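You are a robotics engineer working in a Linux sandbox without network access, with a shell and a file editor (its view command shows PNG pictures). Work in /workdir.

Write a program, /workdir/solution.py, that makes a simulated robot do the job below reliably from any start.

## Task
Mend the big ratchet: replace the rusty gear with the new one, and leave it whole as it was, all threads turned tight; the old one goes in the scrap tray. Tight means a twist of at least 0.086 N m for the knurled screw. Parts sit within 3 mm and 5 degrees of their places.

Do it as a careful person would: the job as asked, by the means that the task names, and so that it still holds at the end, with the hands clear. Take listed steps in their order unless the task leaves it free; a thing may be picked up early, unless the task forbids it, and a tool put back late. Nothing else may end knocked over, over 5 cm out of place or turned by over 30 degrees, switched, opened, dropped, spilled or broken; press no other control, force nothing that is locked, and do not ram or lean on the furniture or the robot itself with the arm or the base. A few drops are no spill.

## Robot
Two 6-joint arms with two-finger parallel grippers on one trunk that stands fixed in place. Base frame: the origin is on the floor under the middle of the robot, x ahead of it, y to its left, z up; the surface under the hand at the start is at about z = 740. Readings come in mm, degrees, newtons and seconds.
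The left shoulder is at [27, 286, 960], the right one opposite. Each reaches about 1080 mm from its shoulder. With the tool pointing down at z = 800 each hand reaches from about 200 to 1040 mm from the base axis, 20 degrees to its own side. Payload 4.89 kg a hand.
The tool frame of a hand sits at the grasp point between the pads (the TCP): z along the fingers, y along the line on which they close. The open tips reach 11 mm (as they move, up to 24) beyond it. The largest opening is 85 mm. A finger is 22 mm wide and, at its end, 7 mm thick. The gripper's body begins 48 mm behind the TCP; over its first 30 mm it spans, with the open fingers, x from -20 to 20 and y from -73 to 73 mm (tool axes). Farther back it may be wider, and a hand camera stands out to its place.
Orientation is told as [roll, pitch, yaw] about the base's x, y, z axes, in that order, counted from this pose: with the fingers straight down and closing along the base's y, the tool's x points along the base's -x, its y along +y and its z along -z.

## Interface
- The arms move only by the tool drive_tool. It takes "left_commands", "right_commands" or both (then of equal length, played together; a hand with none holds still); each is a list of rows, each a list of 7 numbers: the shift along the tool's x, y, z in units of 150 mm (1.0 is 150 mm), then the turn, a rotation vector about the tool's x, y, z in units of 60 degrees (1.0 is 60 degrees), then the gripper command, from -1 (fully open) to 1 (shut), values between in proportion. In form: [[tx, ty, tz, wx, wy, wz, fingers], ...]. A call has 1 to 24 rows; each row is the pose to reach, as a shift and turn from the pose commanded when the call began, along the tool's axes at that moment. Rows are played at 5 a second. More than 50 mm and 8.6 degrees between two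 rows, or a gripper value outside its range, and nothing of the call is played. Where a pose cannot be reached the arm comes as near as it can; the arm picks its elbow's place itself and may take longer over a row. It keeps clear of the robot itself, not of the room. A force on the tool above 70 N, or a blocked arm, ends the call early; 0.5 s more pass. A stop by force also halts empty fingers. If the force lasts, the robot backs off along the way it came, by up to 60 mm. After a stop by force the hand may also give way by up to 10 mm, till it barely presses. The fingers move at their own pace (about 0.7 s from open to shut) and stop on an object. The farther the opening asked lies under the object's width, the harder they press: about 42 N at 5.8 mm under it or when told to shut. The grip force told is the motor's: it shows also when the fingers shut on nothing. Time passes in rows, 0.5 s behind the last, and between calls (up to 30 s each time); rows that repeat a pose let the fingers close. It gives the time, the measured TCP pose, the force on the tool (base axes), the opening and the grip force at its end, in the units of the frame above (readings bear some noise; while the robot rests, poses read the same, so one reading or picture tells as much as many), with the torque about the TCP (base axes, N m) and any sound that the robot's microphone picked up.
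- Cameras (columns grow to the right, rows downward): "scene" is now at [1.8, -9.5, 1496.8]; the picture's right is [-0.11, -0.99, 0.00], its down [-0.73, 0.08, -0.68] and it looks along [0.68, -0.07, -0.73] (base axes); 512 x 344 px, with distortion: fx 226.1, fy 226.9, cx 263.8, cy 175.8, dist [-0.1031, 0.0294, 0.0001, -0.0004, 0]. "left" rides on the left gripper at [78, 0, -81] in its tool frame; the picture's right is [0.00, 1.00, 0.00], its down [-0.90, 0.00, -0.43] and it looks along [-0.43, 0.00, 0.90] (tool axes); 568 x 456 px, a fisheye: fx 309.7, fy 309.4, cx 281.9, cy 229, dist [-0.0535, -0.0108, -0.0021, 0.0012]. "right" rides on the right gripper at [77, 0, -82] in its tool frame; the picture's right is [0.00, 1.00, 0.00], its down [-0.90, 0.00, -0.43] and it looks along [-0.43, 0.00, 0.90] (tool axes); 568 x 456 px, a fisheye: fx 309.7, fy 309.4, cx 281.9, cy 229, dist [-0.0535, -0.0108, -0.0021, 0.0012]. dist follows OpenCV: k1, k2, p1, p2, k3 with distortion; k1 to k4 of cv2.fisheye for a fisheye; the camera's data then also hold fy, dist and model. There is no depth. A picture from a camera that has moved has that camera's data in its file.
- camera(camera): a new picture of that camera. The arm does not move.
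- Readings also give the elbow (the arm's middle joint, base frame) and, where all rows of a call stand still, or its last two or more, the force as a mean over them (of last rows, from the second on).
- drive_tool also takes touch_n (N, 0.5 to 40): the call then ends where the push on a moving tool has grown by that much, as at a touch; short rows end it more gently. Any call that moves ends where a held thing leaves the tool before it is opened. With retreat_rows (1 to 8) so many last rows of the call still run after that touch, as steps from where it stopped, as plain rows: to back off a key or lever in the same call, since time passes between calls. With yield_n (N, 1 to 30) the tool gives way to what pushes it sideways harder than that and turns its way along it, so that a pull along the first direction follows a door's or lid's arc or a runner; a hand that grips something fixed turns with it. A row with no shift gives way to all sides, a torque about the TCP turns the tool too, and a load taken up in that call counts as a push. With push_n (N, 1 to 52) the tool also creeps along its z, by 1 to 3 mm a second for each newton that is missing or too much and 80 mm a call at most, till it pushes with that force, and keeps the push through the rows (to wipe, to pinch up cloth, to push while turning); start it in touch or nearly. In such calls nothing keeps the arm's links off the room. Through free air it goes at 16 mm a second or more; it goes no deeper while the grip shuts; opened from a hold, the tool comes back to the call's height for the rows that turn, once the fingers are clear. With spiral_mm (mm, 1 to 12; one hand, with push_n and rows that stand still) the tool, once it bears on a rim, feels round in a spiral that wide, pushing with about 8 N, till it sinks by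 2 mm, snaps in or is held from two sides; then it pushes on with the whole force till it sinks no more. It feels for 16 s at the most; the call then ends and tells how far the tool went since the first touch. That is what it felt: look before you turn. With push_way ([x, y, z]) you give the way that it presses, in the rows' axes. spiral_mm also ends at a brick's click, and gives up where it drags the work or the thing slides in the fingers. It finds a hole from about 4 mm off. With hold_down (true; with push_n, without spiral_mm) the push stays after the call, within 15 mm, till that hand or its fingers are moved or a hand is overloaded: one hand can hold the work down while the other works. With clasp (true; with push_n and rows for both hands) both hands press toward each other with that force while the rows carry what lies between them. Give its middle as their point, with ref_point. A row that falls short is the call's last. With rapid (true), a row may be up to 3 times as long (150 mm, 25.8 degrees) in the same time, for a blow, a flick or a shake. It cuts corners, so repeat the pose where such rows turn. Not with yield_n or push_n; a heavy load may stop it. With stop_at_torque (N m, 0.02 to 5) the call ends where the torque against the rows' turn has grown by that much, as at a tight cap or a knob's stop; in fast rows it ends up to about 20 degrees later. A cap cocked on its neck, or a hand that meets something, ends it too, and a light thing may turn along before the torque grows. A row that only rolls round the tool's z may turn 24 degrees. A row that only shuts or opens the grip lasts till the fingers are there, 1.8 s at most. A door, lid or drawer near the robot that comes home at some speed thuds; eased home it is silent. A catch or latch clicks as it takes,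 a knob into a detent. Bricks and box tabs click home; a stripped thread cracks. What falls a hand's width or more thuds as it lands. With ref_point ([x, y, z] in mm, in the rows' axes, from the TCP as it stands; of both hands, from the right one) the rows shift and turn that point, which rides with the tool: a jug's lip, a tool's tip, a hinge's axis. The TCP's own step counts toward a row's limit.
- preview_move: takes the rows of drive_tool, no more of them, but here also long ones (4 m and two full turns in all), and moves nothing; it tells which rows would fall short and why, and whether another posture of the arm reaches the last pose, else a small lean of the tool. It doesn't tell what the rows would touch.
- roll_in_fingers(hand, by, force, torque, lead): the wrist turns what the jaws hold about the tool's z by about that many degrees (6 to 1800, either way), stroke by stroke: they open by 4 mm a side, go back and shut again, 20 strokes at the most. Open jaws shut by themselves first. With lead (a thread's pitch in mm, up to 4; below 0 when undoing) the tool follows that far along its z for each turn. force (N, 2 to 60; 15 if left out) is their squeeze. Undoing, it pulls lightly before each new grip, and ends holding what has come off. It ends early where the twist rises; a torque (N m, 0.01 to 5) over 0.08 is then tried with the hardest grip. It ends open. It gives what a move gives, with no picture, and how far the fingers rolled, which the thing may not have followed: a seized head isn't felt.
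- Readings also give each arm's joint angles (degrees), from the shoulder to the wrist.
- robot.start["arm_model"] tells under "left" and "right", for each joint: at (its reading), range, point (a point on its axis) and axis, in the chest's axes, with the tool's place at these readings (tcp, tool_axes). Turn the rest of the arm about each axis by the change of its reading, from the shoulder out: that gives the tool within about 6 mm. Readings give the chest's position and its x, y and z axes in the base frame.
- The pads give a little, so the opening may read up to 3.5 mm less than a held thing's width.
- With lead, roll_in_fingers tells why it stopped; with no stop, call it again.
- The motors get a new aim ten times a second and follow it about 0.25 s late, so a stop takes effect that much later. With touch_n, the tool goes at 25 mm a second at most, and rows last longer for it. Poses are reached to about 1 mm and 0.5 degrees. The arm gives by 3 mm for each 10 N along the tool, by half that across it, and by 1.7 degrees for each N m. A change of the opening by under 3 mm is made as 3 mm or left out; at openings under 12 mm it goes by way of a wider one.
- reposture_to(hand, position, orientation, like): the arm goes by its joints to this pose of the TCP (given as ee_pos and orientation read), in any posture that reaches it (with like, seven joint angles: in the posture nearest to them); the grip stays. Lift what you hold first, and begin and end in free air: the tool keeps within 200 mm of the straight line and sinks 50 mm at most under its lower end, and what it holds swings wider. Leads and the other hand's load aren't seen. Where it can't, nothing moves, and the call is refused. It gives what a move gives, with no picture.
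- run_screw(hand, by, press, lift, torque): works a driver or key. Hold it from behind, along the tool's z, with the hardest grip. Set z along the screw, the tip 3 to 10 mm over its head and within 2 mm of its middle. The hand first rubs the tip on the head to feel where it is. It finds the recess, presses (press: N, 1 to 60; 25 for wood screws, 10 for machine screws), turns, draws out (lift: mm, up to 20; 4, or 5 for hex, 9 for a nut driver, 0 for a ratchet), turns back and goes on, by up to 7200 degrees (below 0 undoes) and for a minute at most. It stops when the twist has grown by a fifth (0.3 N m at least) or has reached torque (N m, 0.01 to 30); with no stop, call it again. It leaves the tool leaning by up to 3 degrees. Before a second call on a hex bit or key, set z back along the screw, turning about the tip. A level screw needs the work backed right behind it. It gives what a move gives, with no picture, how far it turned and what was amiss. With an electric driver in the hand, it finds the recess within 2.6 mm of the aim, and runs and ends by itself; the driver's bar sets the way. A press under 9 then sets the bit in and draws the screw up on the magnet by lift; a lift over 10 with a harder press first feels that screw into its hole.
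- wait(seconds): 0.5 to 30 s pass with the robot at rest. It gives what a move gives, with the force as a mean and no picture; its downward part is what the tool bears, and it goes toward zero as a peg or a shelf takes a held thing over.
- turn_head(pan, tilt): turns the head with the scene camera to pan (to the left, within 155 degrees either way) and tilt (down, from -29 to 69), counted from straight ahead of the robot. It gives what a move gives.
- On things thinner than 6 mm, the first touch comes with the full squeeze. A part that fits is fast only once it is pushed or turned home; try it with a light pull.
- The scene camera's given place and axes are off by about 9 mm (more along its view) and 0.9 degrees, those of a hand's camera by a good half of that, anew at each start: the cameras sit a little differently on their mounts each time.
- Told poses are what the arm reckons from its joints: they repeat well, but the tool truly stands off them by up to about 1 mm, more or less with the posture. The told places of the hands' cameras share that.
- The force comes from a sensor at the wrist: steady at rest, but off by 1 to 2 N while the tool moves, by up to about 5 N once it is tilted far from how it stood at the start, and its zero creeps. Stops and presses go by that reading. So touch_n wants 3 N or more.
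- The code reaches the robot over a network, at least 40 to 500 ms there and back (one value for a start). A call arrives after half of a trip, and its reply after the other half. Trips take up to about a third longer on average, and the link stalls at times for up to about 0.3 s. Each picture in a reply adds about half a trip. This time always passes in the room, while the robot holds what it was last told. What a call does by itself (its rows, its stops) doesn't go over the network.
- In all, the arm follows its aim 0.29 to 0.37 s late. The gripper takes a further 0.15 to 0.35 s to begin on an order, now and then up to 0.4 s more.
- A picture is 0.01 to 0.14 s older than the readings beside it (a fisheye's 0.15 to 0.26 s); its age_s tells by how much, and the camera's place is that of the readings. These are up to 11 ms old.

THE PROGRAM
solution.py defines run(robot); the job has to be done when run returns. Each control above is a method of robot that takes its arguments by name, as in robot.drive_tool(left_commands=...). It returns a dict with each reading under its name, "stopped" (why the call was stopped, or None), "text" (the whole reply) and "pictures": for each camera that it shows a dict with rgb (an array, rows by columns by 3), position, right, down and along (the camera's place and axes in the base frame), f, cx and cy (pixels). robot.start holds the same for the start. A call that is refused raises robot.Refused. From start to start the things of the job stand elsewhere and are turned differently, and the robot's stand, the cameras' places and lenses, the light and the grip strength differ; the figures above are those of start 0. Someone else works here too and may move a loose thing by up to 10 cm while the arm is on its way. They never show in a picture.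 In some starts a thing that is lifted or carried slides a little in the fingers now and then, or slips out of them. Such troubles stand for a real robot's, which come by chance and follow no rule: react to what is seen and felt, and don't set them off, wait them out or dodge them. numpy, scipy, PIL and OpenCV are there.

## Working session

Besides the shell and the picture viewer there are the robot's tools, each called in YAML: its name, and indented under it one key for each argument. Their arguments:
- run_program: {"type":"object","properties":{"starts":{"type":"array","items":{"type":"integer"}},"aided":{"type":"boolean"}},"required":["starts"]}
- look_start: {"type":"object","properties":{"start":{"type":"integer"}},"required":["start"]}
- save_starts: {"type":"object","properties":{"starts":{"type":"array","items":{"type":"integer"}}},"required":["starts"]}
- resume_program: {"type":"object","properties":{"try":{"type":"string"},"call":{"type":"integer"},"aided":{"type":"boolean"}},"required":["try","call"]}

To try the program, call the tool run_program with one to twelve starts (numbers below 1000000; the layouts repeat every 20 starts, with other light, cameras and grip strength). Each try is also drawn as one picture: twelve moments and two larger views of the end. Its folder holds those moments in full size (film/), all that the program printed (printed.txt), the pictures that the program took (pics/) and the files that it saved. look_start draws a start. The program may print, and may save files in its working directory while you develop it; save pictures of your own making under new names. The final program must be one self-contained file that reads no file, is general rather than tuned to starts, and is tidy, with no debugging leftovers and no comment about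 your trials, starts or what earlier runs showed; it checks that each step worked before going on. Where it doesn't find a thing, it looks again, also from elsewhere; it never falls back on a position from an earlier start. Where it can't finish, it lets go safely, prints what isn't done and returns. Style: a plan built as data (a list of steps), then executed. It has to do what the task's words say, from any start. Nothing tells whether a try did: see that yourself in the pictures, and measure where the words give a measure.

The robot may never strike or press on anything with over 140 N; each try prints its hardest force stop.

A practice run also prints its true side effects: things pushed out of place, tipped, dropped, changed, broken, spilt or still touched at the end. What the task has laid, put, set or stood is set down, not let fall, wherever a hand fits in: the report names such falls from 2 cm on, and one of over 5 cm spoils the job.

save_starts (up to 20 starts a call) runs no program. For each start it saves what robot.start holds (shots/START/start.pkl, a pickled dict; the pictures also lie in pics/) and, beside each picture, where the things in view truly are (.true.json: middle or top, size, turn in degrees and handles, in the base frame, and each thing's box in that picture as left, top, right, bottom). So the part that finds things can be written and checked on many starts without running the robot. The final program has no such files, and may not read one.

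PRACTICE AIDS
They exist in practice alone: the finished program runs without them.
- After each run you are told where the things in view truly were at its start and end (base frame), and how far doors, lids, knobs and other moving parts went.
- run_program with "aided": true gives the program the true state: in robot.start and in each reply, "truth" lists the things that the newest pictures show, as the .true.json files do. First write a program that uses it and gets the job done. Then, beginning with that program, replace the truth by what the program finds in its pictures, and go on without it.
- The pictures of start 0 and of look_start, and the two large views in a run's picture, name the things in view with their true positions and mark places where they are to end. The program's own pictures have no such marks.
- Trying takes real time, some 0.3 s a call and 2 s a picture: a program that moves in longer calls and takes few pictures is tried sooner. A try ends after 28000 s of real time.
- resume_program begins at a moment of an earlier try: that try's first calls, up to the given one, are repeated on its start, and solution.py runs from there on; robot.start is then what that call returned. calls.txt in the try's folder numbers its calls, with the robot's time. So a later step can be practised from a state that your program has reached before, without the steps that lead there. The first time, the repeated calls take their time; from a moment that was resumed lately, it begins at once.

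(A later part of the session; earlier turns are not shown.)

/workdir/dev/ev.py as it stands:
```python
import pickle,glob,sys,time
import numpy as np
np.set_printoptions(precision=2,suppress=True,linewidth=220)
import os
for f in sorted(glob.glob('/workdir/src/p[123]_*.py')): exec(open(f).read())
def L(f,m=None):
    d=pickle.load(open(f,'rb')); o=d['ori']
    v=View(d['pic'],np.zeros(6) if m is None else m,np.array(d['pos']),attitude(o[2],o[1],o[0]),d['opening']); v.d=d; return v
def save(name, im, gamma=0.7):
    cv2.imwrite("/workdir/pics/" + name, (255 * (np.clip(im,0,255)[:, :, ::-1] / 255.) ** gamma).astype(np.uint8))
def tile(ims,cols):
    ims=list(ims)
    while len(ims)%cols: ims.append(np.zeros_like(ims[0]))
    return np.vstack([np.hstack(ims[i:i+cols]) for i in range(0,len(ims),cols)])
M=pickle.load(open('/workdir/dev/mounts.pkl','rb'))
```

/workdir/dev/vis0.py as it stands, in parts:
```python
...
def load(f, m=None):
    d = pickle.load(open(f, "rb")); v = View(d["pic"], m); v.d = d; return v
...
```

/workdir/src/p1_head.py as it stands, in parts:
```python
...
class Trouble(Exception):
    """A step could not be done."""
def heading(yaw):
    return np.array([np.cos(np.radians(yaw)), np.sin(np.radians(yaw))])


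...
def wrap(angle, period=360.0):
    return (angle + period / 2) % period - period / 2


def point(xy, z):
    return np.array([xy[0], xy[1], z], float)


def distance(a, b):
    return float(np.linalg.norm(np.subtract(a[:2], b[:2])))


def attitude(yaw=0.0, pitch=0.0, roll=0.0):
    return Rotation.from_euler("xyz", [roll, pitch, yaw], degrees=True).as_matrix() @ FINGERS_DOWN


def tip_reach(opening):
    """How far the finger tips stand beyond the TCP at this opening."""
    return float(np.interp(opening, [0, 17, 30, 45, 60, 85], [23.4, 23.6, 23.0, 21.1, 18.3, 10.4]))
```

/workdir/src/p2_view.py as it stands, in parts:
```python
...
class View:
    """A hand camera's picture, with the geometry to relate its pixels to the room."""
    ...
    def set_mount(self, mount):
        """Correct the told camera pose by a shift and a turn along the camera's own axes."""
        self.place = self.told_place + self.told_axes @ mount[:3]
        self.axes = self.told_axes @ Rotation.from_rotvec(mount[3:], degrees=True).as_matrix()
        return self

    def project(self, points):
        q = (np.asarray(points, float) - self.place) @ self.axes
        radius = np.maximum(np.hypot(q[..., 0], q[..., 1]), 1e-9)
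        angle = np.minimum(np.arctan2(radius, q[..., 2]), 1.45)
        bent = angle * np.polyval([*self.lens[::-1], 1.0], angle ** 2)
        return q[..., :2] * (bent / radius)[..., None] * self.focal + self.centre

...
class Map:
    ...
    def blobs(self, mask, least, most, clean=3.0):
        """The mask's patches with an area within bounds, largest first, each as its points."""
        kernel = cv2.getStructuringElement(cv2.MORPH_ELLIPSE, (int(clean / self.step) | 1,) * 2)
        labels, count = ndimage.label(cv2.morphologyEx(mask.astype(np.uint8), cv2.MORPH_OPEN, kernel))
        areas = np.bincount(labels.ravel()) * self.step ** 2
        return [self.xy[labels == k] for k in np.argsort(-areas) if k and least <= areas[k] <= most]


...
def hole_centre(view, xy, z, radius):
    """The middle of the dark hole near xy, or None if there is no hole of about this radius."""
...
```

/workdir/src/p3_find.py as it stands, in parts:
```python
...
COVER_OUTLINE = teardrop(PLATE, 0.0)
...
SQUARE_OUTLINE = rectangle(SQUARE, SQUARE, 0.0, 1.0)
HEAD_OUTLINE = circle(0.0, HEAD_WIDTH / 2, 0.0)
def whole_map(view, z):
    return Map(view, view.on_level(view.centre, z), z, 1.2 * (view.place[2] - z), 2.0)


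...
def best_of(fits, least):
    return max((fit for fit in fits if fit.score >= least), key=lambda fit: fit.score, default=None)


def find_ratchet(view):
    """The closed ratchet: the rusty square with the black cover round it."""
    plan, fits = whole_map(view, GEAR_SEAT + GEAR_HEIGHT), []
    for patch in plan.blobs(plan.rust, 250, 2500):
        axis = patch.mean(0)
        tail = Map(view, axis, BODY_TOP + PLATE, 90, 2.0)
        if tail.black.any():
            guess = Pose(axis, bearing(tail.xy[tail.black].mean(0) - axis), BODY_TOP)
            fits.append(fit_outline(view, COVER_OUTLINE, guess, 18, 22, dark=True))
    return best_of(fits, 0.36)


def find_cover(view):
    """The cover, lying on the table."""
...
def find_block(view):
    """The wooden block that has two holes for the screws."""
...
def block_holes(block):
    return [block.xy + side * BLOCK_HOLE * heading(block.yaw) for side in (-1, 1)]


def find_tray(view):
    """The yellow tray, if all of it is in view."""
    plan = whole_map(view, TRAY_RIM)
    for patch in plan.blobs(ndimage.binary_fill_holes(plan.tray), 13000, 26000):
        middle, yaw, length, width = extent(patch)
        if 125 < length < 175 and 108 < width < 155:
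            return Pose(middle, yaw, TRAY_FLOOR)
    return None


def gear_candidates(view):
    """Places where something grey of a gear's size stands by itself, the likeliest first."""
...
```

```bash
cd /workdir; cat > src/p4_arm.py <<'E'


# ---------------------------------------------------------------------------- moving an arm

TRAVEL = TABLE + 135.0        # a TCP this high clears everything on the table
SURVEY = TABLE + 260.0
OPEN, SHUT = 85.0, 0.0


class Slipped(Trouble):
    """The thing in the fingers has left them."""


class Arm:
    """One arm. Each move is reckoned from the measured pose, so that errors never add up."""

    def __init__(self, robot, side, rest):
        self.robot, self.side, self.rest = robot, side, rest
        self.mount = np.zeros(6)
        self.grip, self.load = OPEN, None
        self._note(robot.start)

    def _note(self, reply):
        read = lambda name: reply[f"{self.side}_{name}"]
        self.pos = np.array(read("ee_pos"), float)
        self.roll, self.pitch, self.yaw = read("orientation")
        self.axes = attitude(self.yaw, self.pitch, self.roll)
        self.force, self.twist = np.array(read("contact_force"), float), read("ft_torque")[2]
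        self.opening, self.stopped = read("opening"), reply["stopped"]

    def _play(self, poses, **options):
        """Play poses (place, attitude); tell whether the stop asked for in the options came."""
        rows, last = [], np.zeros(3)
        for place, axes in poses:
            turn = Rotation.from_matrix(self.axes.T @ axes).as_rotvec(degrees=True)
            if np.linalg.norm(turn - last) > 180:
                turn *= 1 - 360 / np.linalg.norm(turn)
            last = turn
            rows.append([*map(float, self.axes.T @ (place - self.pos) / 150), *map(float, turn / 60),
                         1 - 2 * self.grip / OPEN])
        self._note(self.robot.drive_tool(**{f"{self.side}_commands": rows}, **options))
        if self.load and self.opening < self.load - 6:
            self.load = None
            raise Slipped("it slipped out of the fingers")
        if self.stopped and not options:
            raise Trouble(self.stopped)
        return bool(self.stopped)

    def move(self, place=None, yaw=None, pitch=0.0, step=40.0, pause=0, **options):
        """Go in a straight line, by `step` a row; the yaw stays unless one is given."""
        place = self.pos if place is None else place
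        goal = np.array([*place, self.yaw if yaw is None else yaw, pitch, 0.0])
        while True:
            start = np.array([*self.pos, self.yaw, self.pitch, self.roll])
            way = goal - start
            rolls = 23.7 if np.hypot(way[4], way[5]) < 1.5 and np.linalg.norm(way[:3]) < 12 else 8.0
            count = int(np.ceil(max(np.linalg.norm(way[:3]) / step, np.linalg.norm(way[3:]) / rolls, 1)))
            path = [start + way * min(k / count, 1) for k in range(1, count + pause + 1)]
            if self._play([(pose[:3], attitude(*pose[3:])) for pose in path[:24]], **options):
                return True
            if len(path) <= 24:
                return False

    def rise(self, z):
        if self.pos[2] < z - 3:
            self.move(point(self.pos, z), pitch=self.pitch if abs(self.pitch) > 3 else 0.0, step=15 if self.load else 35)

    def travel(self, place, yaw=0.0, pitch=0.0, over=TRAVEL):
        """Go up until everything is cleared, across, and down again."""
        if distance(self.pos, place) > 12:
            self.rise(over)
            if place[2] < over:
                self.move(point(place, over), yaw, pitch, 25 if self.load else 45)
        self.move(place, yaw, pitch, 25 if self.load else 45)
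        if np.linalg.norm(self.pos - place) > 8:
            raise Trouble(f"the {self.side} arm does not reach {np.round(place)}")

    def lower(self, xy, z, yaw, **options):
        """Come down over xy in ever shorter legs, which steers out the slack of the joints."""
        for above in (12.0, 5.0, 2.0, 0.0):
            if self.pos[2] > z + above + 1 or not above:
                if self.move(point(xy, z + above), yaw, step=3 if options else 12, **options):
                    return True
        return False

    def set_grip(self, opening):
        self.grip, self.load = opening, None
        self._play([(self.pos, self.axes)])

    def take(self, width):
        """Shut the fingers, and make sure that something of this width is between them."""
        self.set_grip(SHUT)
        self._play([(self.pos, self.axes)])
        if not width - 3.5 < self.opening < width + 2.5:
            raise Trouble(f"the fingers closed to {self.opening} mm where {width} mm were due")
        self.load = width

    def look(self):
        self._note(self.robot.wait(seconds=0.5)) if False else None
        picture = self.robot.camera(camera=self.side)["pictures"][self.side]
        return View(picture, self.mount, self.pos, self.axes, self.opening)

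    def peer(self, xy, z):
        """Take a picture from almost straight above xy, with the fingers out of the way."""
        self.travel(point(xy + np.array([35.0, 0.0]), z), pitch=15.0)
        return self.look()

    def retire(self):
        self.travel(np.array(self.rest))
E
sed -i '/if False else None/d' src/p4_arm.py
cat > src/p5_job.py <<'E'


# ---------------------------------------------------------------------------- the job

LOOKOUTS = [(660, -40), (520, -40), (680, 150), (680, -240), (500, 170), (500, -260)]
STROKE = (-120.0, 162.0)      # the yaws between which the wrist turns a screw
STROKE_LEAD = PITCH * (STROKE[1] - STROKE[0]) / 360
SCREW_GRIP, GEAR_GRIP, COVER_GRIP = 12.3, 5.0, 27.8   # the TCP above a head, a square, the cover's underside
SCREW_GAP, GEAR_GAP, COVER_GAP = 28.0, 40.0, 56.0     # openings to take them and let them go
HEAD_TOP = BODY_TOP + PLATE + HEAD
TIGHT = 0.086


class Job:
    """The two arms, and what has been seen so far."""

    def __init__(self, robot):
        self.left = Arm(robot, "left", (520.0, 430.0, SURVEY))
        self.right = Arm(robot, "right", (520.0, -430.0, SURVEY))
        self.ratchet = self.block = self.cover = None

    def thread(self, name):
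        return self.ratchet.xy + THREADS[name] * heading(self.ratchet.yaw)

    @property
    def yaw(self):
        """The hand's yaw at which the fingers close along the ratchet."""
        return wrap(self.ratchet.yaw + 90, 180)


def search(arm, name, spot, confirm, near=None):
    """Find a thing: first where it was last seen, then from one lookout after another."""
    def candidates():
        if near is not None:
            yield near
        for xy in LOOKOUTS:
            arm.travel(point(xy, SURVEY), pitch=8.0)
            yield from (pose for pose in spot(arm.look()) if pose)

    for candidate in candidates():
        found = confirm(candidate)
        if found:
            return found
    raise Trouble(f"{name} is nowhere to be seen")


def refit(view, outline, guess, reach=3.0, turn=0.0, least=0.33, dark=False):
    fit = fit_outline(view, outline, guess, reach, turn, dark)
    return fit if fit.score >= least else None


def set_in(arm, xy, z, yaw, early):
    """Lower what is held into its seat, which is due at z; feel for the seat if a rim is met."""
    touched = arm.lower(xy, z + early + 1, yaw, touch_n=5.0) or arm.move(point(xy, z - 8), yaw, step=1.5, touch_n=5.0)
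    if touched and arm.pos[2] > z + 2:
        arm.move(pause=2, push_n=6.0, spiral_mm=3.0)
    elif not touched:
        raise Trouble("nothing was met where the seat should be")


def make_room(job):
    job.left.retire()


def find_the_ratchet(job):
    def rust(view):
        plan = whole_map(view, GEAR_SEAT + GEAR_HEIGHT)
        return [Pose(patch.mean(0), 0.0) for patch in plan.blobs(plan.rust, 200, 2500)]

    job.ratchet = search(job.right, "the ratchet", rust, lambda seen: find_ratchet(job.right.peer(seen.xy, TRAVEL + 35)))


def look_at_block(job):
    arm = job.right
    job.block = search(arm, "the screw block", lambda view: [find_block(view)],
                       lambda seen: find_block(arm.peer(seen.xy, TRAVEL)), job.block)
    return job.block


def calibrate_camera(job):
    """Work out how the right camera sits on its hand, from five sights of the screw block's holes."""
    arm, block, sights = job.right, look_at_block(job), []
    level = BLOCK_TOP - 1.0

    def misfit(x):
        holes = [point(xy, level) for xy in block_holes(Pose(x[6:8], x[8]))]
        return np.concatenate([((view.set_mount(x[:6]).project(holes) - pixels) / 0.3).ravel()
                               for view, pixels in sights] + [x[:3] / 5.0, x[3:6] / 0.5])

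    for ahead, height, yaw, pitch in ((50, 85, 0, 25), (0, 140, 0, 0), (0, 90, -90, 0), (0, 90, 90, 0), (0, 60, 0, 0)):
        arm.travel(point(block.xy + (ahead, 0), BLOCK_TOP + height), yaw, pitch, over=BLOCK_TOP + 85)
        view = arm.look()
        seen = find_block(view)
        holes = [hole_centre(view, xy, level, 3.8) for xy in block_holes(seen)] if seen else [None]
        if any(hole is None for hole in holes) or distance(seen.xy, block.xy) > 25:
            raise Trouble("the screw block's holes are not to be seen")
        holes.sort(key=lambda xy: xy @ heading(block.yaw))
        sights.append((view, view.project([point(xy, level) for xy in holes])))
    fit = optimize.least_squares(misfit, [*np.zeros(6), *block.xy, block.yaw])
    if np.abs(fit.fun).max() > 5:
        raise Trouble("the sights of the screw block do not agree")
    arm.mount, job.block = fit.x[:6], Pose(fit.x[6:8], fit.x[8], BLOCK_TOP)


def measure_ratchet(job):
    arm = job.right
    rough = find_ratchet(arm.peer(job.ratchet.xy + 45 * heading(job.ratchet.yaw), TRAVEL))
    if not rough:
        raise Trouble("the ratchet is not to be seen")
    job.ratchet = rough
    arm.travel(point(job.thread("inner"), TRAVEL - 15), job.yaw)
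    fit = refit(arm.look(), COVER_OUTLINE, rough, 3.0, 2.0, 0.4, dark=True)
    if not fit:
        raise Trouble("the cover's outline is unclear")
    job.ratchet = fit


def grip_screw(arm, xy, z, yaw):
    """Let go of the screw, bring the wrist round to this yaw and take the head again."""
    if arm.grip != SCREW_GAP:
        arm.set_grip(SCREW_GAP)
    arm.move(point(xy, z), yaw)
    arm.move(point(xy, z), yaw)
    arm.take(HEAD_WIDTH)


def holds_fast(arm, xy):
    """Pull lightly at the held screw; if its thread holds it, ease off again."""
    z = arm.pos[2]
    if not arm.move(point(xy, z + 5), step=1.0, touch_n=5.0):
        return False
    arm.move(point(xy, z), step=2.0)
    return True


def take_out_screw(job, name):
    arm, xy, z = job.right, job.thread(name), HEAD_TOP + SCREW_GRIP
    arm.set_grip(SCREW_GAP + 12)
    arm.travel(point(xy, z + 30), job.yaw)
    head = refit(arm.look(), HEAD_OUTLINE, Pose(xy, 0.0, HEAD_TOP), 2.5)
    if not head:
        raise Trouble("the screw's head is not to be seen")
    xy = head.xy
    arm.move(point(xy, z + 30), STROKE[0])
    arm.set_grip(SCREW_GAP)
    arm.lower(xy, z, STROKE[0])
    for stroke in range(1, 16):
        grip_screw(arm, xy, z, STROKE[0])
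        arm.move(arm.pos + STROKE_LEAD * UP, STROKE[1])
        if stroke * STROKE_LEAD > THREAD_DEPTH - 0.5 and not holds_fast(arm, xy):
            break
    else:
        raise Trouble("the screw does not come out")
    arm.move(point(xy, z + 20), step=4.0)
    hole = block_holes(job.block)[name == "inner"]
    arm.travel(point(hole, BLOCK_TOP + 65), job.yaw)
    block = find_block(arm.look()) or look_at_block(job)
    job.block = block
    hole = block_holes(block)[name == "inner"]
    arm.travel(point(hole, BLOCK_TOP + 55), job.yaw)
    set_in(arm, hole, BLOCK_TOP + tip_reach(HEAD_WIDTH), job.yaw, SHANK)
    arm.set_grip(SCREW_GAP)
    arm.rise(BLOCK_TOP + 60)


def free_spot(job):
    """The nearest place in front of the ratchet with room for the cover and the fingers."""
    arm = job.right
    arm.travel(point(job.ratchet.xy + (-150, -30), SURVEY), pitch=8.0)
    plan = whole_map(arm.look(), TABLE)
    offsets = np.moveaxis(np.mgrid[-80:81, -80:81], 0, -1) * plan.step
    along, across = offsets @ heading(job.ratchet.yaw), offsets @ heading(job.ratchet.yaw + 90)
    footprint = (along > -80) & (along < 130) & (np.abs(across) < 58)
    free = cv2.erode(ndimage.binary_closing(plan.table, iterations=2).astype(np.uint8), footprint.astype(np.uint8), borderValue=0) > 0
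    spots = plan.xy[free & (plan.xy[..., 0] < job.ratchet.xy[0]) & (plan.xy[..., 0] > 330)]
    if not len(spots):
        raise Trouble("there is no room for the cover")
    return spots[np.linalg.norm(spots - job.ratchet.xy, axis=1).argmin()]


def take_cover(arm, cover):
    yaw = wrap(cover.yaw + 90, 180)
    arm.set_grip(COVER_GAP)
    arm.travel(point(cover.xy, cover.z + COVER_GRIP + 40), yaw)
    arm.lower(cover.xy, cover.z + COVER_GRIP, yaw)
    arm.take(BOSS_WIDTH)
    arm.move(arm.pos + 40 * UP, step=5.0)


def take_off_cover(job):
    arm, spot = job.right, free_spot(job)
    take_cover(arm, job.ratchet)
    arm.travel(point(spot, TABLE + COVER_GRIP + 25), job.yaw)
    set_in(arm, spot, TABLE + COVER_GRIP, job.yaw, 2.0)
    arm.set_grip(COVER_GAP)
    arm.rise(TRAVEL)
    job.cover = Pose(spot, job.ratchet.yaw, TABLE)


def take_gear(arm, gear):
    yaw = wrap(gear.yaw, 90)
    arm.set_grip(GEAR_GAP)
    arm.travel(point(gear.xy, gear.z + GEAR_GRIP + 35), yaw)
    arm.lower(gear.xy, gear.z + GEAR_GRIP, yaw)
    arm.take(SQUARE)
    arm.move(arm.pos + 35 * UP, step=5.0)


def scrap_rusty_gear(job):
    arm, over = job.left, TRAVEL + 25
    job.right.retire()
    look_at_tray = lambda near: search(arm, "the scrap tray", lambda view: [find_tray(view)],
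                                       lambda seen: find_tray(arm.peer(seen.xy, TRAVEL + 65)), near)
    tray = look_at_tray(None)
    take_gear(arm, job.ratchet._replace(z=GEAR_SEAT + GEAR_HEIGHT))
    arm.rise(over)
    tray = look_at_tray(tray)
    z = TRAY_FLOOR + GEAR_HEIGHT + GEAR_GRIP
    arm.travel(point(tray.xy, z + 40))
    set_in(arm, tray.xy, z, 0.0, 2.0)
    arm.set_grip(GEAR_GAP)
    arm.retire()


def look_at_gear(arm, seen):
    view = arm.peer(seen.xy, TRAVEL + 5)
    rough = best_of(gear_candidates(view), 0.8)
    if not rough:
        return None
    plan = Map(view, rough.xy, TABLE + 13, 32, 1.0)
    rough = rough._replace(z=rough.z + GEAR_BLOCK_LIFT * (plan.wood.mean() > 0.25))
    rough = fit_outline(view, SQUARE_OUTLINE, rough, 7, 45)
    arm.set_grip(GEAR_GAP + 5)
    arm.travel(point(rough.xy, rough.z + 45), wrap(rough.yaw, 90))
    return refit(arm.look(), SQUARE_OUTLINE, rough, 3, 8, 0.4)


def fit_new_gear(job):
    arm, z = job.right, GEAR_SEAT + GEAR_HEIGHT + GEAR_GRIP
    arm.set_grip(OPEN)
    gear = search(arm, "the new gear", lambda view: [pose for pose in gear_candidates(view) if pose.score > 0.6],
                  lambda seen: look_at_gear(arm, seen))
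    take_gear(arm, gear)
    arm.travel(point(job.ratchet.xy, z + 40), job.yaw, over=TRAVEL + 20)
    set_in(arm, job.ratchet.xy, z, job.yaw, 21.0)
    arm.set_grip(GEAR_GAP)
    arm.rise(TRAVEL)


def put_on_cover(job):
    arm, z = job.right, BODY_TOP + COVER_GRIP
    arm.set_grip(OPEN)

    def confirm(seen):
        rough = find_cover(arm.peer(seen.xy + 37 * heading(seen.yaw), TRAVEL - 20))
        if rough:
            arm.travel(point(rough.xy + THREADS["inner"] * heading(rough.yaw), TABLE + 70), wrap(rough.yaw + 90, 180), over=TRAVEL - 30)
            return refit(arm.look(), COVER_OUTLINE, rough, 3.0, 2.0, 0.4, dark=True)

    cover = search(arm, "the cover", lambda view: [find_cover(view)], confirm, job.cover)
    take_cover(arm, cover)
    arm.travel(point(job.ratchet.xy, z + 45), job.yaw)
    set_in(arm, job.ratchet.xy, z, job.yaw, 12.0)
    arm.set_grip(COVER_GAP)
    arm.rise(TRAVEL)


def start_screw(job, name):
    arm, xy = job.right, job.thread(name)
    arm.set_grip(SCREW_GAP + 12)
    hole = block_holes(look_at_block(job))[name == "inner"]
    z = BLOCK_TOP + HEAD + SCREW_GRIP
    arm.travel(point(hole, z + 30), job.yaw)
    head = refit(arm.look(), HEAD_OUTLINE, Pose(hole, 0.0, BLOCK_TOP + HEAD), 3.0)
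    if not head:
        raise Trouble("the screw is not in the block")
    arm.set_grip(SCREW_GAP)
    arm.lower(head.xy, z, job.yaw)
    arm.take(HEAD_WIDTH)
    arm.move(arm.pos + 20 * UP, step=4.0)
    z = HEAD_TOP + SCREW_GRIP + THREAD_DEPTH + 0.5
    arm.travel(point(xy, z + 25), job.yaw)
    arm.move(point(xy, z + 25), STROKE[1])
    set_in(arm, xy, z, STROKE[1], 6.0)
    for _ in range(3):
        arm.move(None, STROKE[0], push_n=4.0)
        z = arm.pos[2]
        grip_screw(arm, xy, z, STROKE[1])
        if _ and holds_fast(arm, xy):
            break
        arm.move(point(xy, z - 1), touch_n=4.0, step=1.5)
    else:
        raise Trouble("the screw does not take")
    arm.set_grip(SCREW_GAP)
    arm.rise(HEAD_TOP + 45)


def tighten_screw(job, name):
    arm, xy, z = job.right, job.thread(name), HEAD_TOP + SCREW_GRIP
    arm.set_grip(SCREW_GAP)
    arm.travel(point(xy, z + 30), arm.yaw, over=z + 30)
    arm.move(point(xy, z + 30), STROKE[1])
    arm.lower(xy, z + STROKE_LEAD, STROKE[1])
    for _ in range(14):
        grip_screw(arm, xy, z + STROKE_LEAD, STROKE[1])
        if not arm.move(arm.pos - STROKE_LEAD * UP, STROKE[0], stop_at_torque=0.08):
            continue
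        grip_screw(arm, xy, z, max(arm.yaw, 0.0))
        idle = arm.twist
        for turn in (25, 25):
            arm.move(None, arm.yaw - turn, pause=1)
        if abs(arm.twist - idle) >= TIGHT:
            break
    else:
        raise Trouble("the screw does not come tight")
    arm.set_grip(SCREW_GAP)
    arm.rise(HEAD_TOP + 45)


def finish(job):
    job.right.rise(TRAVEL)
    job.right.set_grip(OPEN)
    job.right.peer(job.thread("inner"), TRAVEL)
    job.right.retire()


PLAN = [
    ("make room for the right arm", make_room),
    ("find the ratchet", find_the_ratchet),
    ("calibrate the right camera", calibrate_camera),
    ("measure the ratchet", measure_ratchet),
    ("take out the outer screw", take_out_screw, "outer"),
    ("take out the inner screw", take_out_screw, "inner"),
    ("take off the cover", take_off_cover),
    ("put the rusty gear in the scrap tray", scrap_rusty_gear),
    ("fit the new gear", fit_new_gear),
    ("put on the cover", put_on_cover),
    ("start the inner screw", start_screw, "inner"),
    ("start the outer screw", start_screw, "outer"),
    ("tighten the outer screw", tighten_screw, "outer"),
    ("tighten the inner screw", tighten_screw, "inner"),
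    ("finish", finish),
]


def run(robot):
    job = Job(robot)
    for title, action, *details in PLAN:
        try:
            action(job, *details)
        except Trouble as trouble:
            print(f"Could not {title}: {trouble}")
            return
E
cat > dev/wrap.py <<'E'


# ---- development wrapper
import pickle as _pk, sys as _sys, traceback as _tb
np.set_printoptions(precision=1, suppress=True, linewidth=220)
_real_run = run
def _where():
    f, names = _sys._getframe(2), []
    while f:
        n = f.f_code.co_name
        if n in ("run", "_real_run"): break
        if n not in ("_play", "<lambda>", "call", "candidates", "_where", "<genexpr>"): names.append(n)
        f = f.f_back
    return ">".join(names[::-1])
class _Spy:
    def __init__(s, robot):
        s.robot, s.start, s.Refused, s.n, s.known = robot, robot.start, robot.Refused, 0, {}
        s.log = open("log.txt", "w"); s.truth(robot.start)
    def truth(s, r):
        t = r.get("truth")
        if not t: return ""
        t = t["things"] if isinstance(t, dict) else t
        s.things = t; out = ""; k = 0
        for x in t:
            if "centre" not in x or x["name"] in ("scrap", "leaflet"): continue
            n = x["name"]
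            if n == "knurled screw": k += 1; n = "screw%d" % k
            v = (*x["centre"], x["yaw"], x["tilt"])
            if s.known.get(n) != v: out += " [%s %g %g %g y%g t%g]" % (n.replace("ratchet ", ""), *v)
            s.known[n] = v
        return out
    def __getattr__(s, name):
        def call(**kw):
            s.n += 1
            r = getattr(s.robot, name)(**kw)
            side = kw.get("camera") or kw.get("hand") or ("left" if "left_commands" in kw else "right")
            if side == "scene": side = "right"
            o = {k: v for k, v in kw.items() if "commands" not in k and k != "camera"}
            rows = kw.get(side + "_commands")
            g = lambda k: r.get(side + "_" + k)
            snd = [l for l in r["text"].split("\n") if "sound" in l or "short" in l]
            s.log.write("%d %.1f %s %s %s%s p%s o%s F%s T%s op%s/%s %s%s%s\n" % (s.n, r["time"], _where(), side[0], len(rows) if rows else name, o or "", g("ee_pos"), g("orientation"), g("contact_force"), g("ft_torque") and g("ft_torque")[2], g("opening"), g("finger_force"), (r["stopped"] or "")[16:90], snd or "", s.truth(r)))
            s.log.flush()
            if name == "camera":
                _pk.dump(dict(pic=r["pictures"][kw["camera"]], pos=g("ee_pos"), ori=g("orientation"), opening=g("opening"), known=dict(s.known), truth=r.get("truth"), mount=_JOB[0].right.mount if side == "right" else _JOB[0].left.mount, where=_where()), open("v%03d.pkl" % s.n, "wb"))
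            return r
        return call
_JOB = []
_job_init = Job.__init__
def _init(s, robot): _job_init(s, robot); _JOB[:] = [s]
Job.__init__ = _init
_fit = fit_outline
def fit_outline(view, outline, guess, reach, turn, dark=False):
    p = _fit(view, outline, guess, reach, turn, dark)
    _SPY[0].log.write("      fit %s n%d: %.2f %.2f yaw %.2f z %.1f score %.2f\n" % (_sys._getframe(1).f_code.co_name, len(outline), *p.xy, p.yaw, p.z, p.score))
    return p
_SPY = []
def run(robot):
    spy = _Spy(robot); _SPY[:] = [spy]
    try: _real_run(spy)
    except Exception: _tb.print_exc(file=_sys.stdout)
    print("calls", spy.n)
E
cat > dev/build.sh <<'E'
#!/bin/bash
cd /workdir
cat src/p[0-9]_*.py > solution.py
if [ "$1" = dev ]; then cat dev/wrap.py >> solution.py; fi
if [ -n "$2" ]; then cat "$2" >> solution.py; fi
python3 -m py_compile solution.py && wc -l solution.py
E
chmod +x dev/build.sh; sed -i 's/ndimage.binary_fill_holes(plan.tray), 13000/ndimage.binary_fill_holes(plan.tray), 9000/' src/p3_find.py; dev/build.sh dev
```

```text
839 solution.py
```

run_program:
  starts: [4]
  aided: true

```text
start 4: the program ran to its end; ended at 5 s after 3 calls; force stops 0; side effects: none; picture: runs/013_start4/film.png
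truly, at the start (base frame, mm): new gear middle [579.0, -31.0, 771.0], turned 129.0 degrees; ratchet cover middle [680.0, -77.0, 797.0], turned -90.0 degrees; knurled screw middle [680.0, -93.0, 796.0], turned -90.0 degrees; knurled screw middle [680.0, -130.0, 796.0], turned -90.0 degrees; rusty gear middle [680.0, -40.0, 794.0], turned -90.0 degrees; scrap top [698.0, 128.0, 744.0], turned -92.0 degrees; scrap tray middle [698.0, 128.0, 756.0], turned -92.0 degrees; screw block middle [565.0, -290.0, 750.0], turned -90.0 degrees; leaflet middle [921.0, -196.0, 873.0], turned -90.0 degrees; gear block middle [555.0, -170.0, 746.0], turned -90.0 degrees
truly, at the end (base frame, mm): new gear middle [579.0, -31.0, 771.0], turned 129.0 degrees; ratchet cover middle [680.0, -77.0, 797.0], turned -90.0 degrees; knurled screw middle [680.0, -93.0, 796.0], turned -90.0 degrees; knurled screw middle [680.0, -130.0, 796.0], turned -90.0 degrees; rusty gear middle [680.0, -40.0, 794.0], turned -90.0 degrees; scrap top [698.0, 128.0, 744.0], turned -92.0 degrees; gear block middle [555.0, -170.0, 746.0], turned -90.0 degrees; scrap tray middle [698.0, 128.0, 756.0], turned -92.0 degrees; leaflet middle [921.0, -196.0, 873.0], turned -90.0 degrees; screw block middle [565.0, -290.0, 750.0], turned -90.0 degrees
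Traceback (most recent call last):
  File "solution.py", line 837, in run
    try: _real_run(spy)
         ~~~~~~~~~^^^^^
  File "solution.py", line 774, in run
    action(job, *details)
    ~~~~~~^^^^^^^^^^^^^^^
  File "solution.py", line 494, in find_the_ratchet
    job.ratchet = search(job.right, "the ratchet", rust, lambda seen: find_ratchet(job.right.peer(seen.xy, TRAVEL + 35)))
                  ~~~~~~^^^^^^^^^^^^^^^^^^^^^^^^^^^^^^^^^^^^^^^^^^^^^^^^^^^^^^^^^^^^^^^^^^^^^^^^^^^^^^^^^^^^^^^^^^^^^^^^^
  File "solution.py", line 464, in search
    for candidate in candidates():
                     ~~~~~~~~~~^^
  File "solution.py", line 462, in candidates
    yield from (pose for pose in spot(arm.look()) if pose)
                                      ~~~~~~~~^^
  File "solution.py", line 415, in look
    picture = self.robot.camera(camera=self.side)["pictures"][self.side]
              ~~~~~~~~~~~~~~~~~^^^^^^^^^^^^^^^^^^
  File "solution.py", line 819, in call
    s.log.write("%d %.1f %s %s %s%s p%s o%s F%s T%s op%s/%s %s%s%s\n" % (s.n, r["time"], _where(), side[0], len(rows) if rows else name, o or "", g("ee_pos"), g("orientation"), g("contact_force"), g("ft_torque") and g("ft_torque")[2], g("opening"), g("finger_force"), (r["stopped"] or "")[16:90], snd or "", s.truth(r)))
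                                                                              ~^^^^^^^^
KeyError: 'time'
calls 3
```

```bash
cd /workdir; python3 - <<'E'
s=open('dev/wrap.py').read()
s=s.replace('''            g = lambda k: r.get(side + "_" + k)
''','''            if "time" in r: s.last = r
            g = lambda k: s.last.get(side + "_" + k)
''').replace('(s.n, r["time"], _where()','(s.n, s.last["time"], _where()').replace('(r["stopped"] or "")','(r.get("stopped") or "")').replace('s.log = open("log.txt", "w");','s.last = robot.start; s.log = open("log.txt", "w");')
open('dev/wrap.py','w').write(s)
E
dev/build.sh dev
```

```text
840 solution.py
```

run_program:
  starts: [4]
  aided: true

```text
start 4: the program ran to its end; ended at 30 s after 21 calls; force stops 0; side effects: none; picture: runs/014_start4/film.png
truly, at the start (base frame, mm): new gear middle [579.0, -31.0, 771.0], turned 129.0 degrees; ratchet cover middle [680.0, -77.0, 797.0], turned -90.0 degrees; knurled screw middle [680.0, -93.0, 796.0], turned -90.0 degrees; knurled screw middle [680.0, -130.0, 796.0], turned -90.0 degrees; rusty gear middle [680.0, -40.0, 794.0], turned -90.0 degrees; scrap top [698.0, 128.0, 744.0], turned -92.0 degrees; scrap tray middle [698.0, 128.0, 756.0], turned -92.0 degrees; screw block middle [565.0, -290.0, 750.0], turned -90.0 degrees; leaflet middle [921.0, -196.0, 873.0], turned -90.0 degrees; gear block middle [555.0, -170.0, 746.0], turned -90.0 degrees
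truly, at the end (base frame, mm): new gear middle [579.0, -31.0, 771.0], turned 129.0 degrees; ratchet cover middle [680.0, -77.0, 797.0], turned -90.0 degrees; knurled screw middle [680.0, -93.0, 796.0], turned -90.0 degrees; knurled screw middle [680.0, -130.0, 796.0], turned -90.0 degrees; rusty gear middle [680.0, -40.0, 794.0], turned -90.0 degrees; scrap top [698.0, 128.0, 744.0], turned -92.0 degrees; screw block middle [565.0, -290.0, 750.0], turned -90.0 degrees; gear block middle [555.0, -170.0, 746.0], turned -90.0 degrees; scrap tray middle [698.0, 128.0, 756.0], turned -92.0 degrees
Could not find the ratchet: the ratchet is nowhere to be seen
calls 21
```

```bash
cd /workdir; cut -c1-210 runs/014_start4/log.txt; cd dev; cat > show.py <<'E'
from ev import *
# show.py run n n n ...
d=glob.glob('../runs/%s_*'%sys.argv[1])[0]; ims=[]
for n in sys.argv[2:]:
    f=d+'/v%03d.pkl'%int(n); v=L(f,pickle.load(open(f,'rb'))['mount']); im=v.rgb.copy(); im[~v.clear,0]=np.maximum(im[~v.clear,0],60); ims.append(im[::-1,::-1])
save('m.png',tile(ims,min(3,len(ims))))
E
python3 show.py 014 3 5 7
```

```text
1 1.9 make_room>retire>travel>move l 6 p[519.1, 430.3, 999.7] o[-0.2, -0.1, 0.0] F[-0.2, -0.4, 0.5] T0.0 op85.2/0.1 
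2 4.7 find_the_ratchet>search>travel>move r 6 p[659.8, -40.7, 1000.8] o[-0.2, 7.8, -0.1] F[-0.3, -0.3, 0.4] T-0.02 op85.2/0.0 
3 4.7 find_the_ratchet>search>look r camera p[659.8, -40.7, 1000.8] o[-0.2, 7.8, -0.1] F[-0.3, -0.3, 0.4] T-0.02 op85.2/0.0 
4 6.5 find_the_ratchet>search>peer>travel>move r 3 p[708.8, -34.7, 909.4] o[0.3, 15.3, 0.1] F[-0.7, -0.4, 0.5] T-0.02 op85.2/0.1 
5 6.5 find_the_ratchet>search>peer>look r camera p[708.8, -34.7, 909.4] o[0.3, 15.3, 0.1] F[-0.7, -0.4, 0.5] T-0.02 op85.2/0.1 
      fit find_ratchet n151: 678.68 -34.92 yaw -89.99 z 790.0 score 0.34
6 9.8 find_the_ratchet>search>travel>move r 5 p[520.4, -38.9, 999.1] o[-0.3, 8.0, -0.1] F[-0.5, -0.4, 0.3] T-0.01 op85.2/0.0 
7 9.8 find_the_ratchet>search>look r camera p[520.4, -38.9, 999.1] o[-0.3, 8.0, -0.1] F[-0.5, -0.4, 0.3] T-0.01 op85.2/0.0 
8 12.6 find_the_ratchet>search>peer>travel>move r 5 p[697.5, -34.7, 911.1] o[0.4, 15.0, 0.2] F[-0.8, -0.3, 0.4] T-0.03 op85.2/0.1 
9 12.6 find_the_ratchet>search>peer>look r camera p[697.5, -34.7, 911.1] o[0.4, 15.0, 0.2] F[-0.8, -0.3, 0.4] T-0.03 op85.2/0.1 
      fit find_ratchet n151: 678.29 -33.45 yaw -90.17 z 790.0 score 0.28
10 15.0 find_the_ratchet>search>travel>move r 5 p[679.4, 150.5, 999.1] o[-0.4, 8.0, 0.0] F[0.1, -0.5, 0.8] T-0.02 op85.2/0.0 
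11 15.0 find_the_ratchet>search>look r camera p[679.4, 150.5, 999.1] o[-0.4, 8.0, 0.0] F[0.1, -0.5, 0.8] T-0.02 op85.2/0.0 
12 17.0 find_the_ratchet>search>peer>travel>move r 5 p[709.1, -25.9, 909.5] o[0.1, 14.9, 0.0] F[-1.0, -0.5, 1.1] T-0.02 op85.2/0.0 
13 17.0 find_the_ratchet>search>peer>look r camera p[709.1, -25.9, 909.5] o[0.1, 14.9, 0.0] F[-1.0, -0.5, 1.1] T-0.02 op85.2/0.0 
      fit find_ratchet n151: 679.24 -35.00 yaw -90.21 z 790.0 score 0.31
14 20.5 find_the_ratchet>search>travel>move r 6 p[681.0, -239.3, 998.7] o[0.1, 7.8, 0.0] F[-0.1, -0.3, 0.3] T-0.01 op85.2/0.1 
15 20.5 find_the_ratchet>search>look r camera p[681.0, -239.3, 998.7] o[0.1, 7.8, 0.0] F[-0.1, -0.3, 0.3] T-0.01 op85.2/0.1 
16 23.4 find_the_ratchet>search>peer>travel>move r 5 p[709.5, -47.2, 909.7] o[-0.1, 15.0, -0.1] F[-1.0, -0.3, -0.1] T-0.01 op85.2/0.1 
17 23.4 find_the_ratchet>search>peer>look r camera p[709.5, -47.2, 909.7] o[-0.1, 15.0, -0.1] F[-1.0, -0.3, -0.1] T-0.01 op85.2/0.1 
      fit find_ratchet n151: 678.79 -35.33 yaw -89.96 z 790.0 score 0.33
18 26.2 find_the_ratchet>search>travel>move r 7 p[500.4, 169.0, 1001.8] o[-0.2, 8.0, -0.2] F[0.1, -0.5, 0.3] T-0.02 op85.2/0.2 
19 26.2 find_the_ratchet>search>look r camera p[500.4, 169.0, 1001.8] o[-0.2, 8.0, -0.2] F[0.1, -0.5, 0.3] T-0.02 op85.2/0.2 
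20 29.3 find_the_ratchet>search>travel>move r 10 p[501.4, -260.2, 997.7] o[0.2, 8.1, 0.3] F[-0.2, 0.2, 0.3] T-0.01 op85.2/0.1 
21 29.3 find_the_ratchet>search>look r camera p[501.4, -260.2, 997.7] o[0.2, 8.1, 0.3] F[-0.2, 0.2, 0.3] T-0.01 op85.2/0.1 
```

View /workdir/pics/m.png

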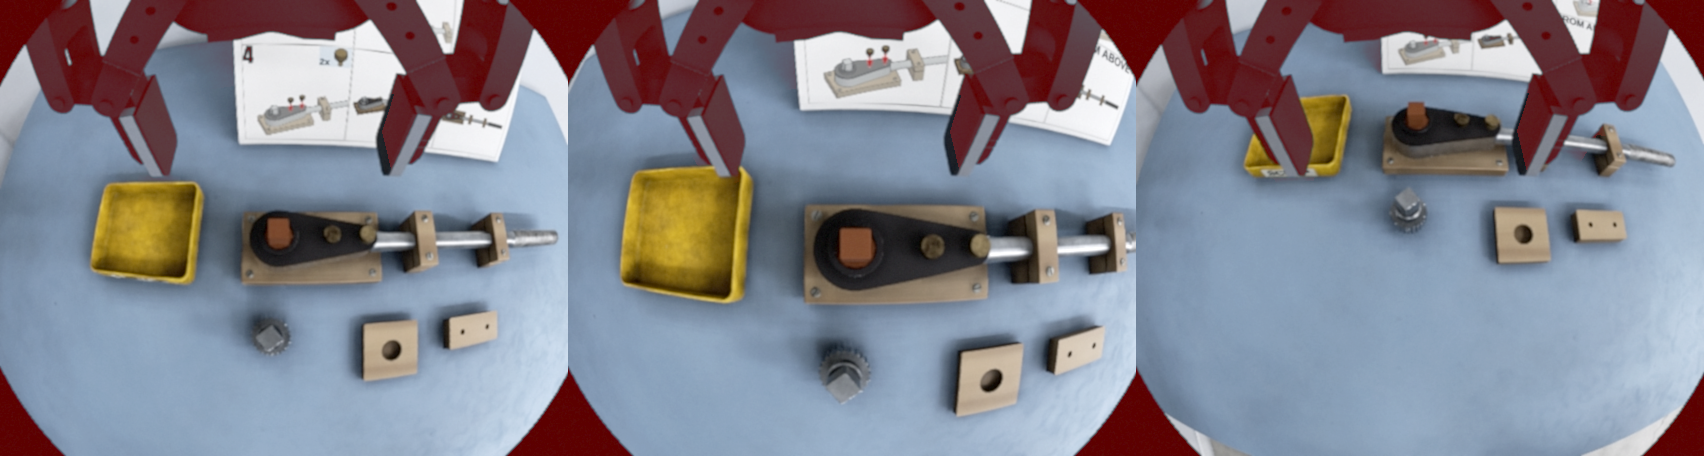

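```bash
cd /workdir; python3 - <<'E'
s=open('src/p3_find.py').read()
s=s.replace("return best_of(fits, 0.36)","return best_of(fits, 0.22)")
open('src/p3_find.py','w').write(s)
s=open('src/p4_arm.py').read()
s=s.replace('''    def look(self):
''','''    def look(self):
        self._note(self.robot.wait(seconds=0.5))
''')
open('src/p4_arm.py','w').write(s)
s=open('dev/wrap.py').read()
s=s.replace('''            s.log.write("%d %.1f''','''            if name != "wait": s.log.write("%d %.1f''')
s=s.replace('if n not in ("_play",','if n not in ("_play", "move", "travel", "search", "look",')
open('dev/wrap.py','w').write(s)
E
dev/build.sh dev
```

```text
841 solution.py
```

run_program:
  starts: [4]
  aided: true

```text
start 4: the program ran to its end; ended at 709 s after 472 calls; force stops 0; side effects: none; picture: runs/015_start4/film.png
truly, at the start (base frame, mm): new gear middle [579.0, -31.0, 771.0], turned 129.0 degrees; ratchet cover middle [680.0, -77.0, 797.0], turned -90.0 degrees; knurled screw middle [680.0, -93.0, 796.0], turned -90.0 degrees; knurled screw middle [680.0, -130.0, 796.0], turned -90.0 degrees; rusty gear middle [680.0, -40.0, 794.0], turned -90.0 degrees; scrap top [698.0, 128.0, 744.0], turned -92.0 degrees; scrap tray middle [698.0, 128.0, 756.0], turned -92.0 degrees; screw block middle [565.0, -290.0, 750.0], turned -90.0 degrees; leaflet middle [921.0, -196.0, 873.0], turned -90.0 degrees; gear block middle [555.0, -170.0, 746.0], turned -90.0 degrees
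truly, at the end (base frame, mm): new gear middle [680.0, -39.0, 795.0], turned 90.0 degrees; ratchet cover middle [680.0, -76.0, 797.0], turned -91.0 degrees; knurled screw middle [680.0, -93.0, 796.0], turned -97.0 degrees; knurled screw middle [680.0, -130.0, 796.0], turned -85.0 degrees; rusty gear middle [704.0, 130.0, 775.0], turned -90.0 degrees; scrap top [698.0, 128.0, 744.0], turned -92.0 degrees; screw block middle [565.0, -290.0, 750.0], turned -89.0 degrees; gear block middle [555.0, -170.0, 746.0], turned -90.0 degrees; scrap tray middle [698.0, 128.0, 756.0], turned -92.0 degrees
calls 472
```

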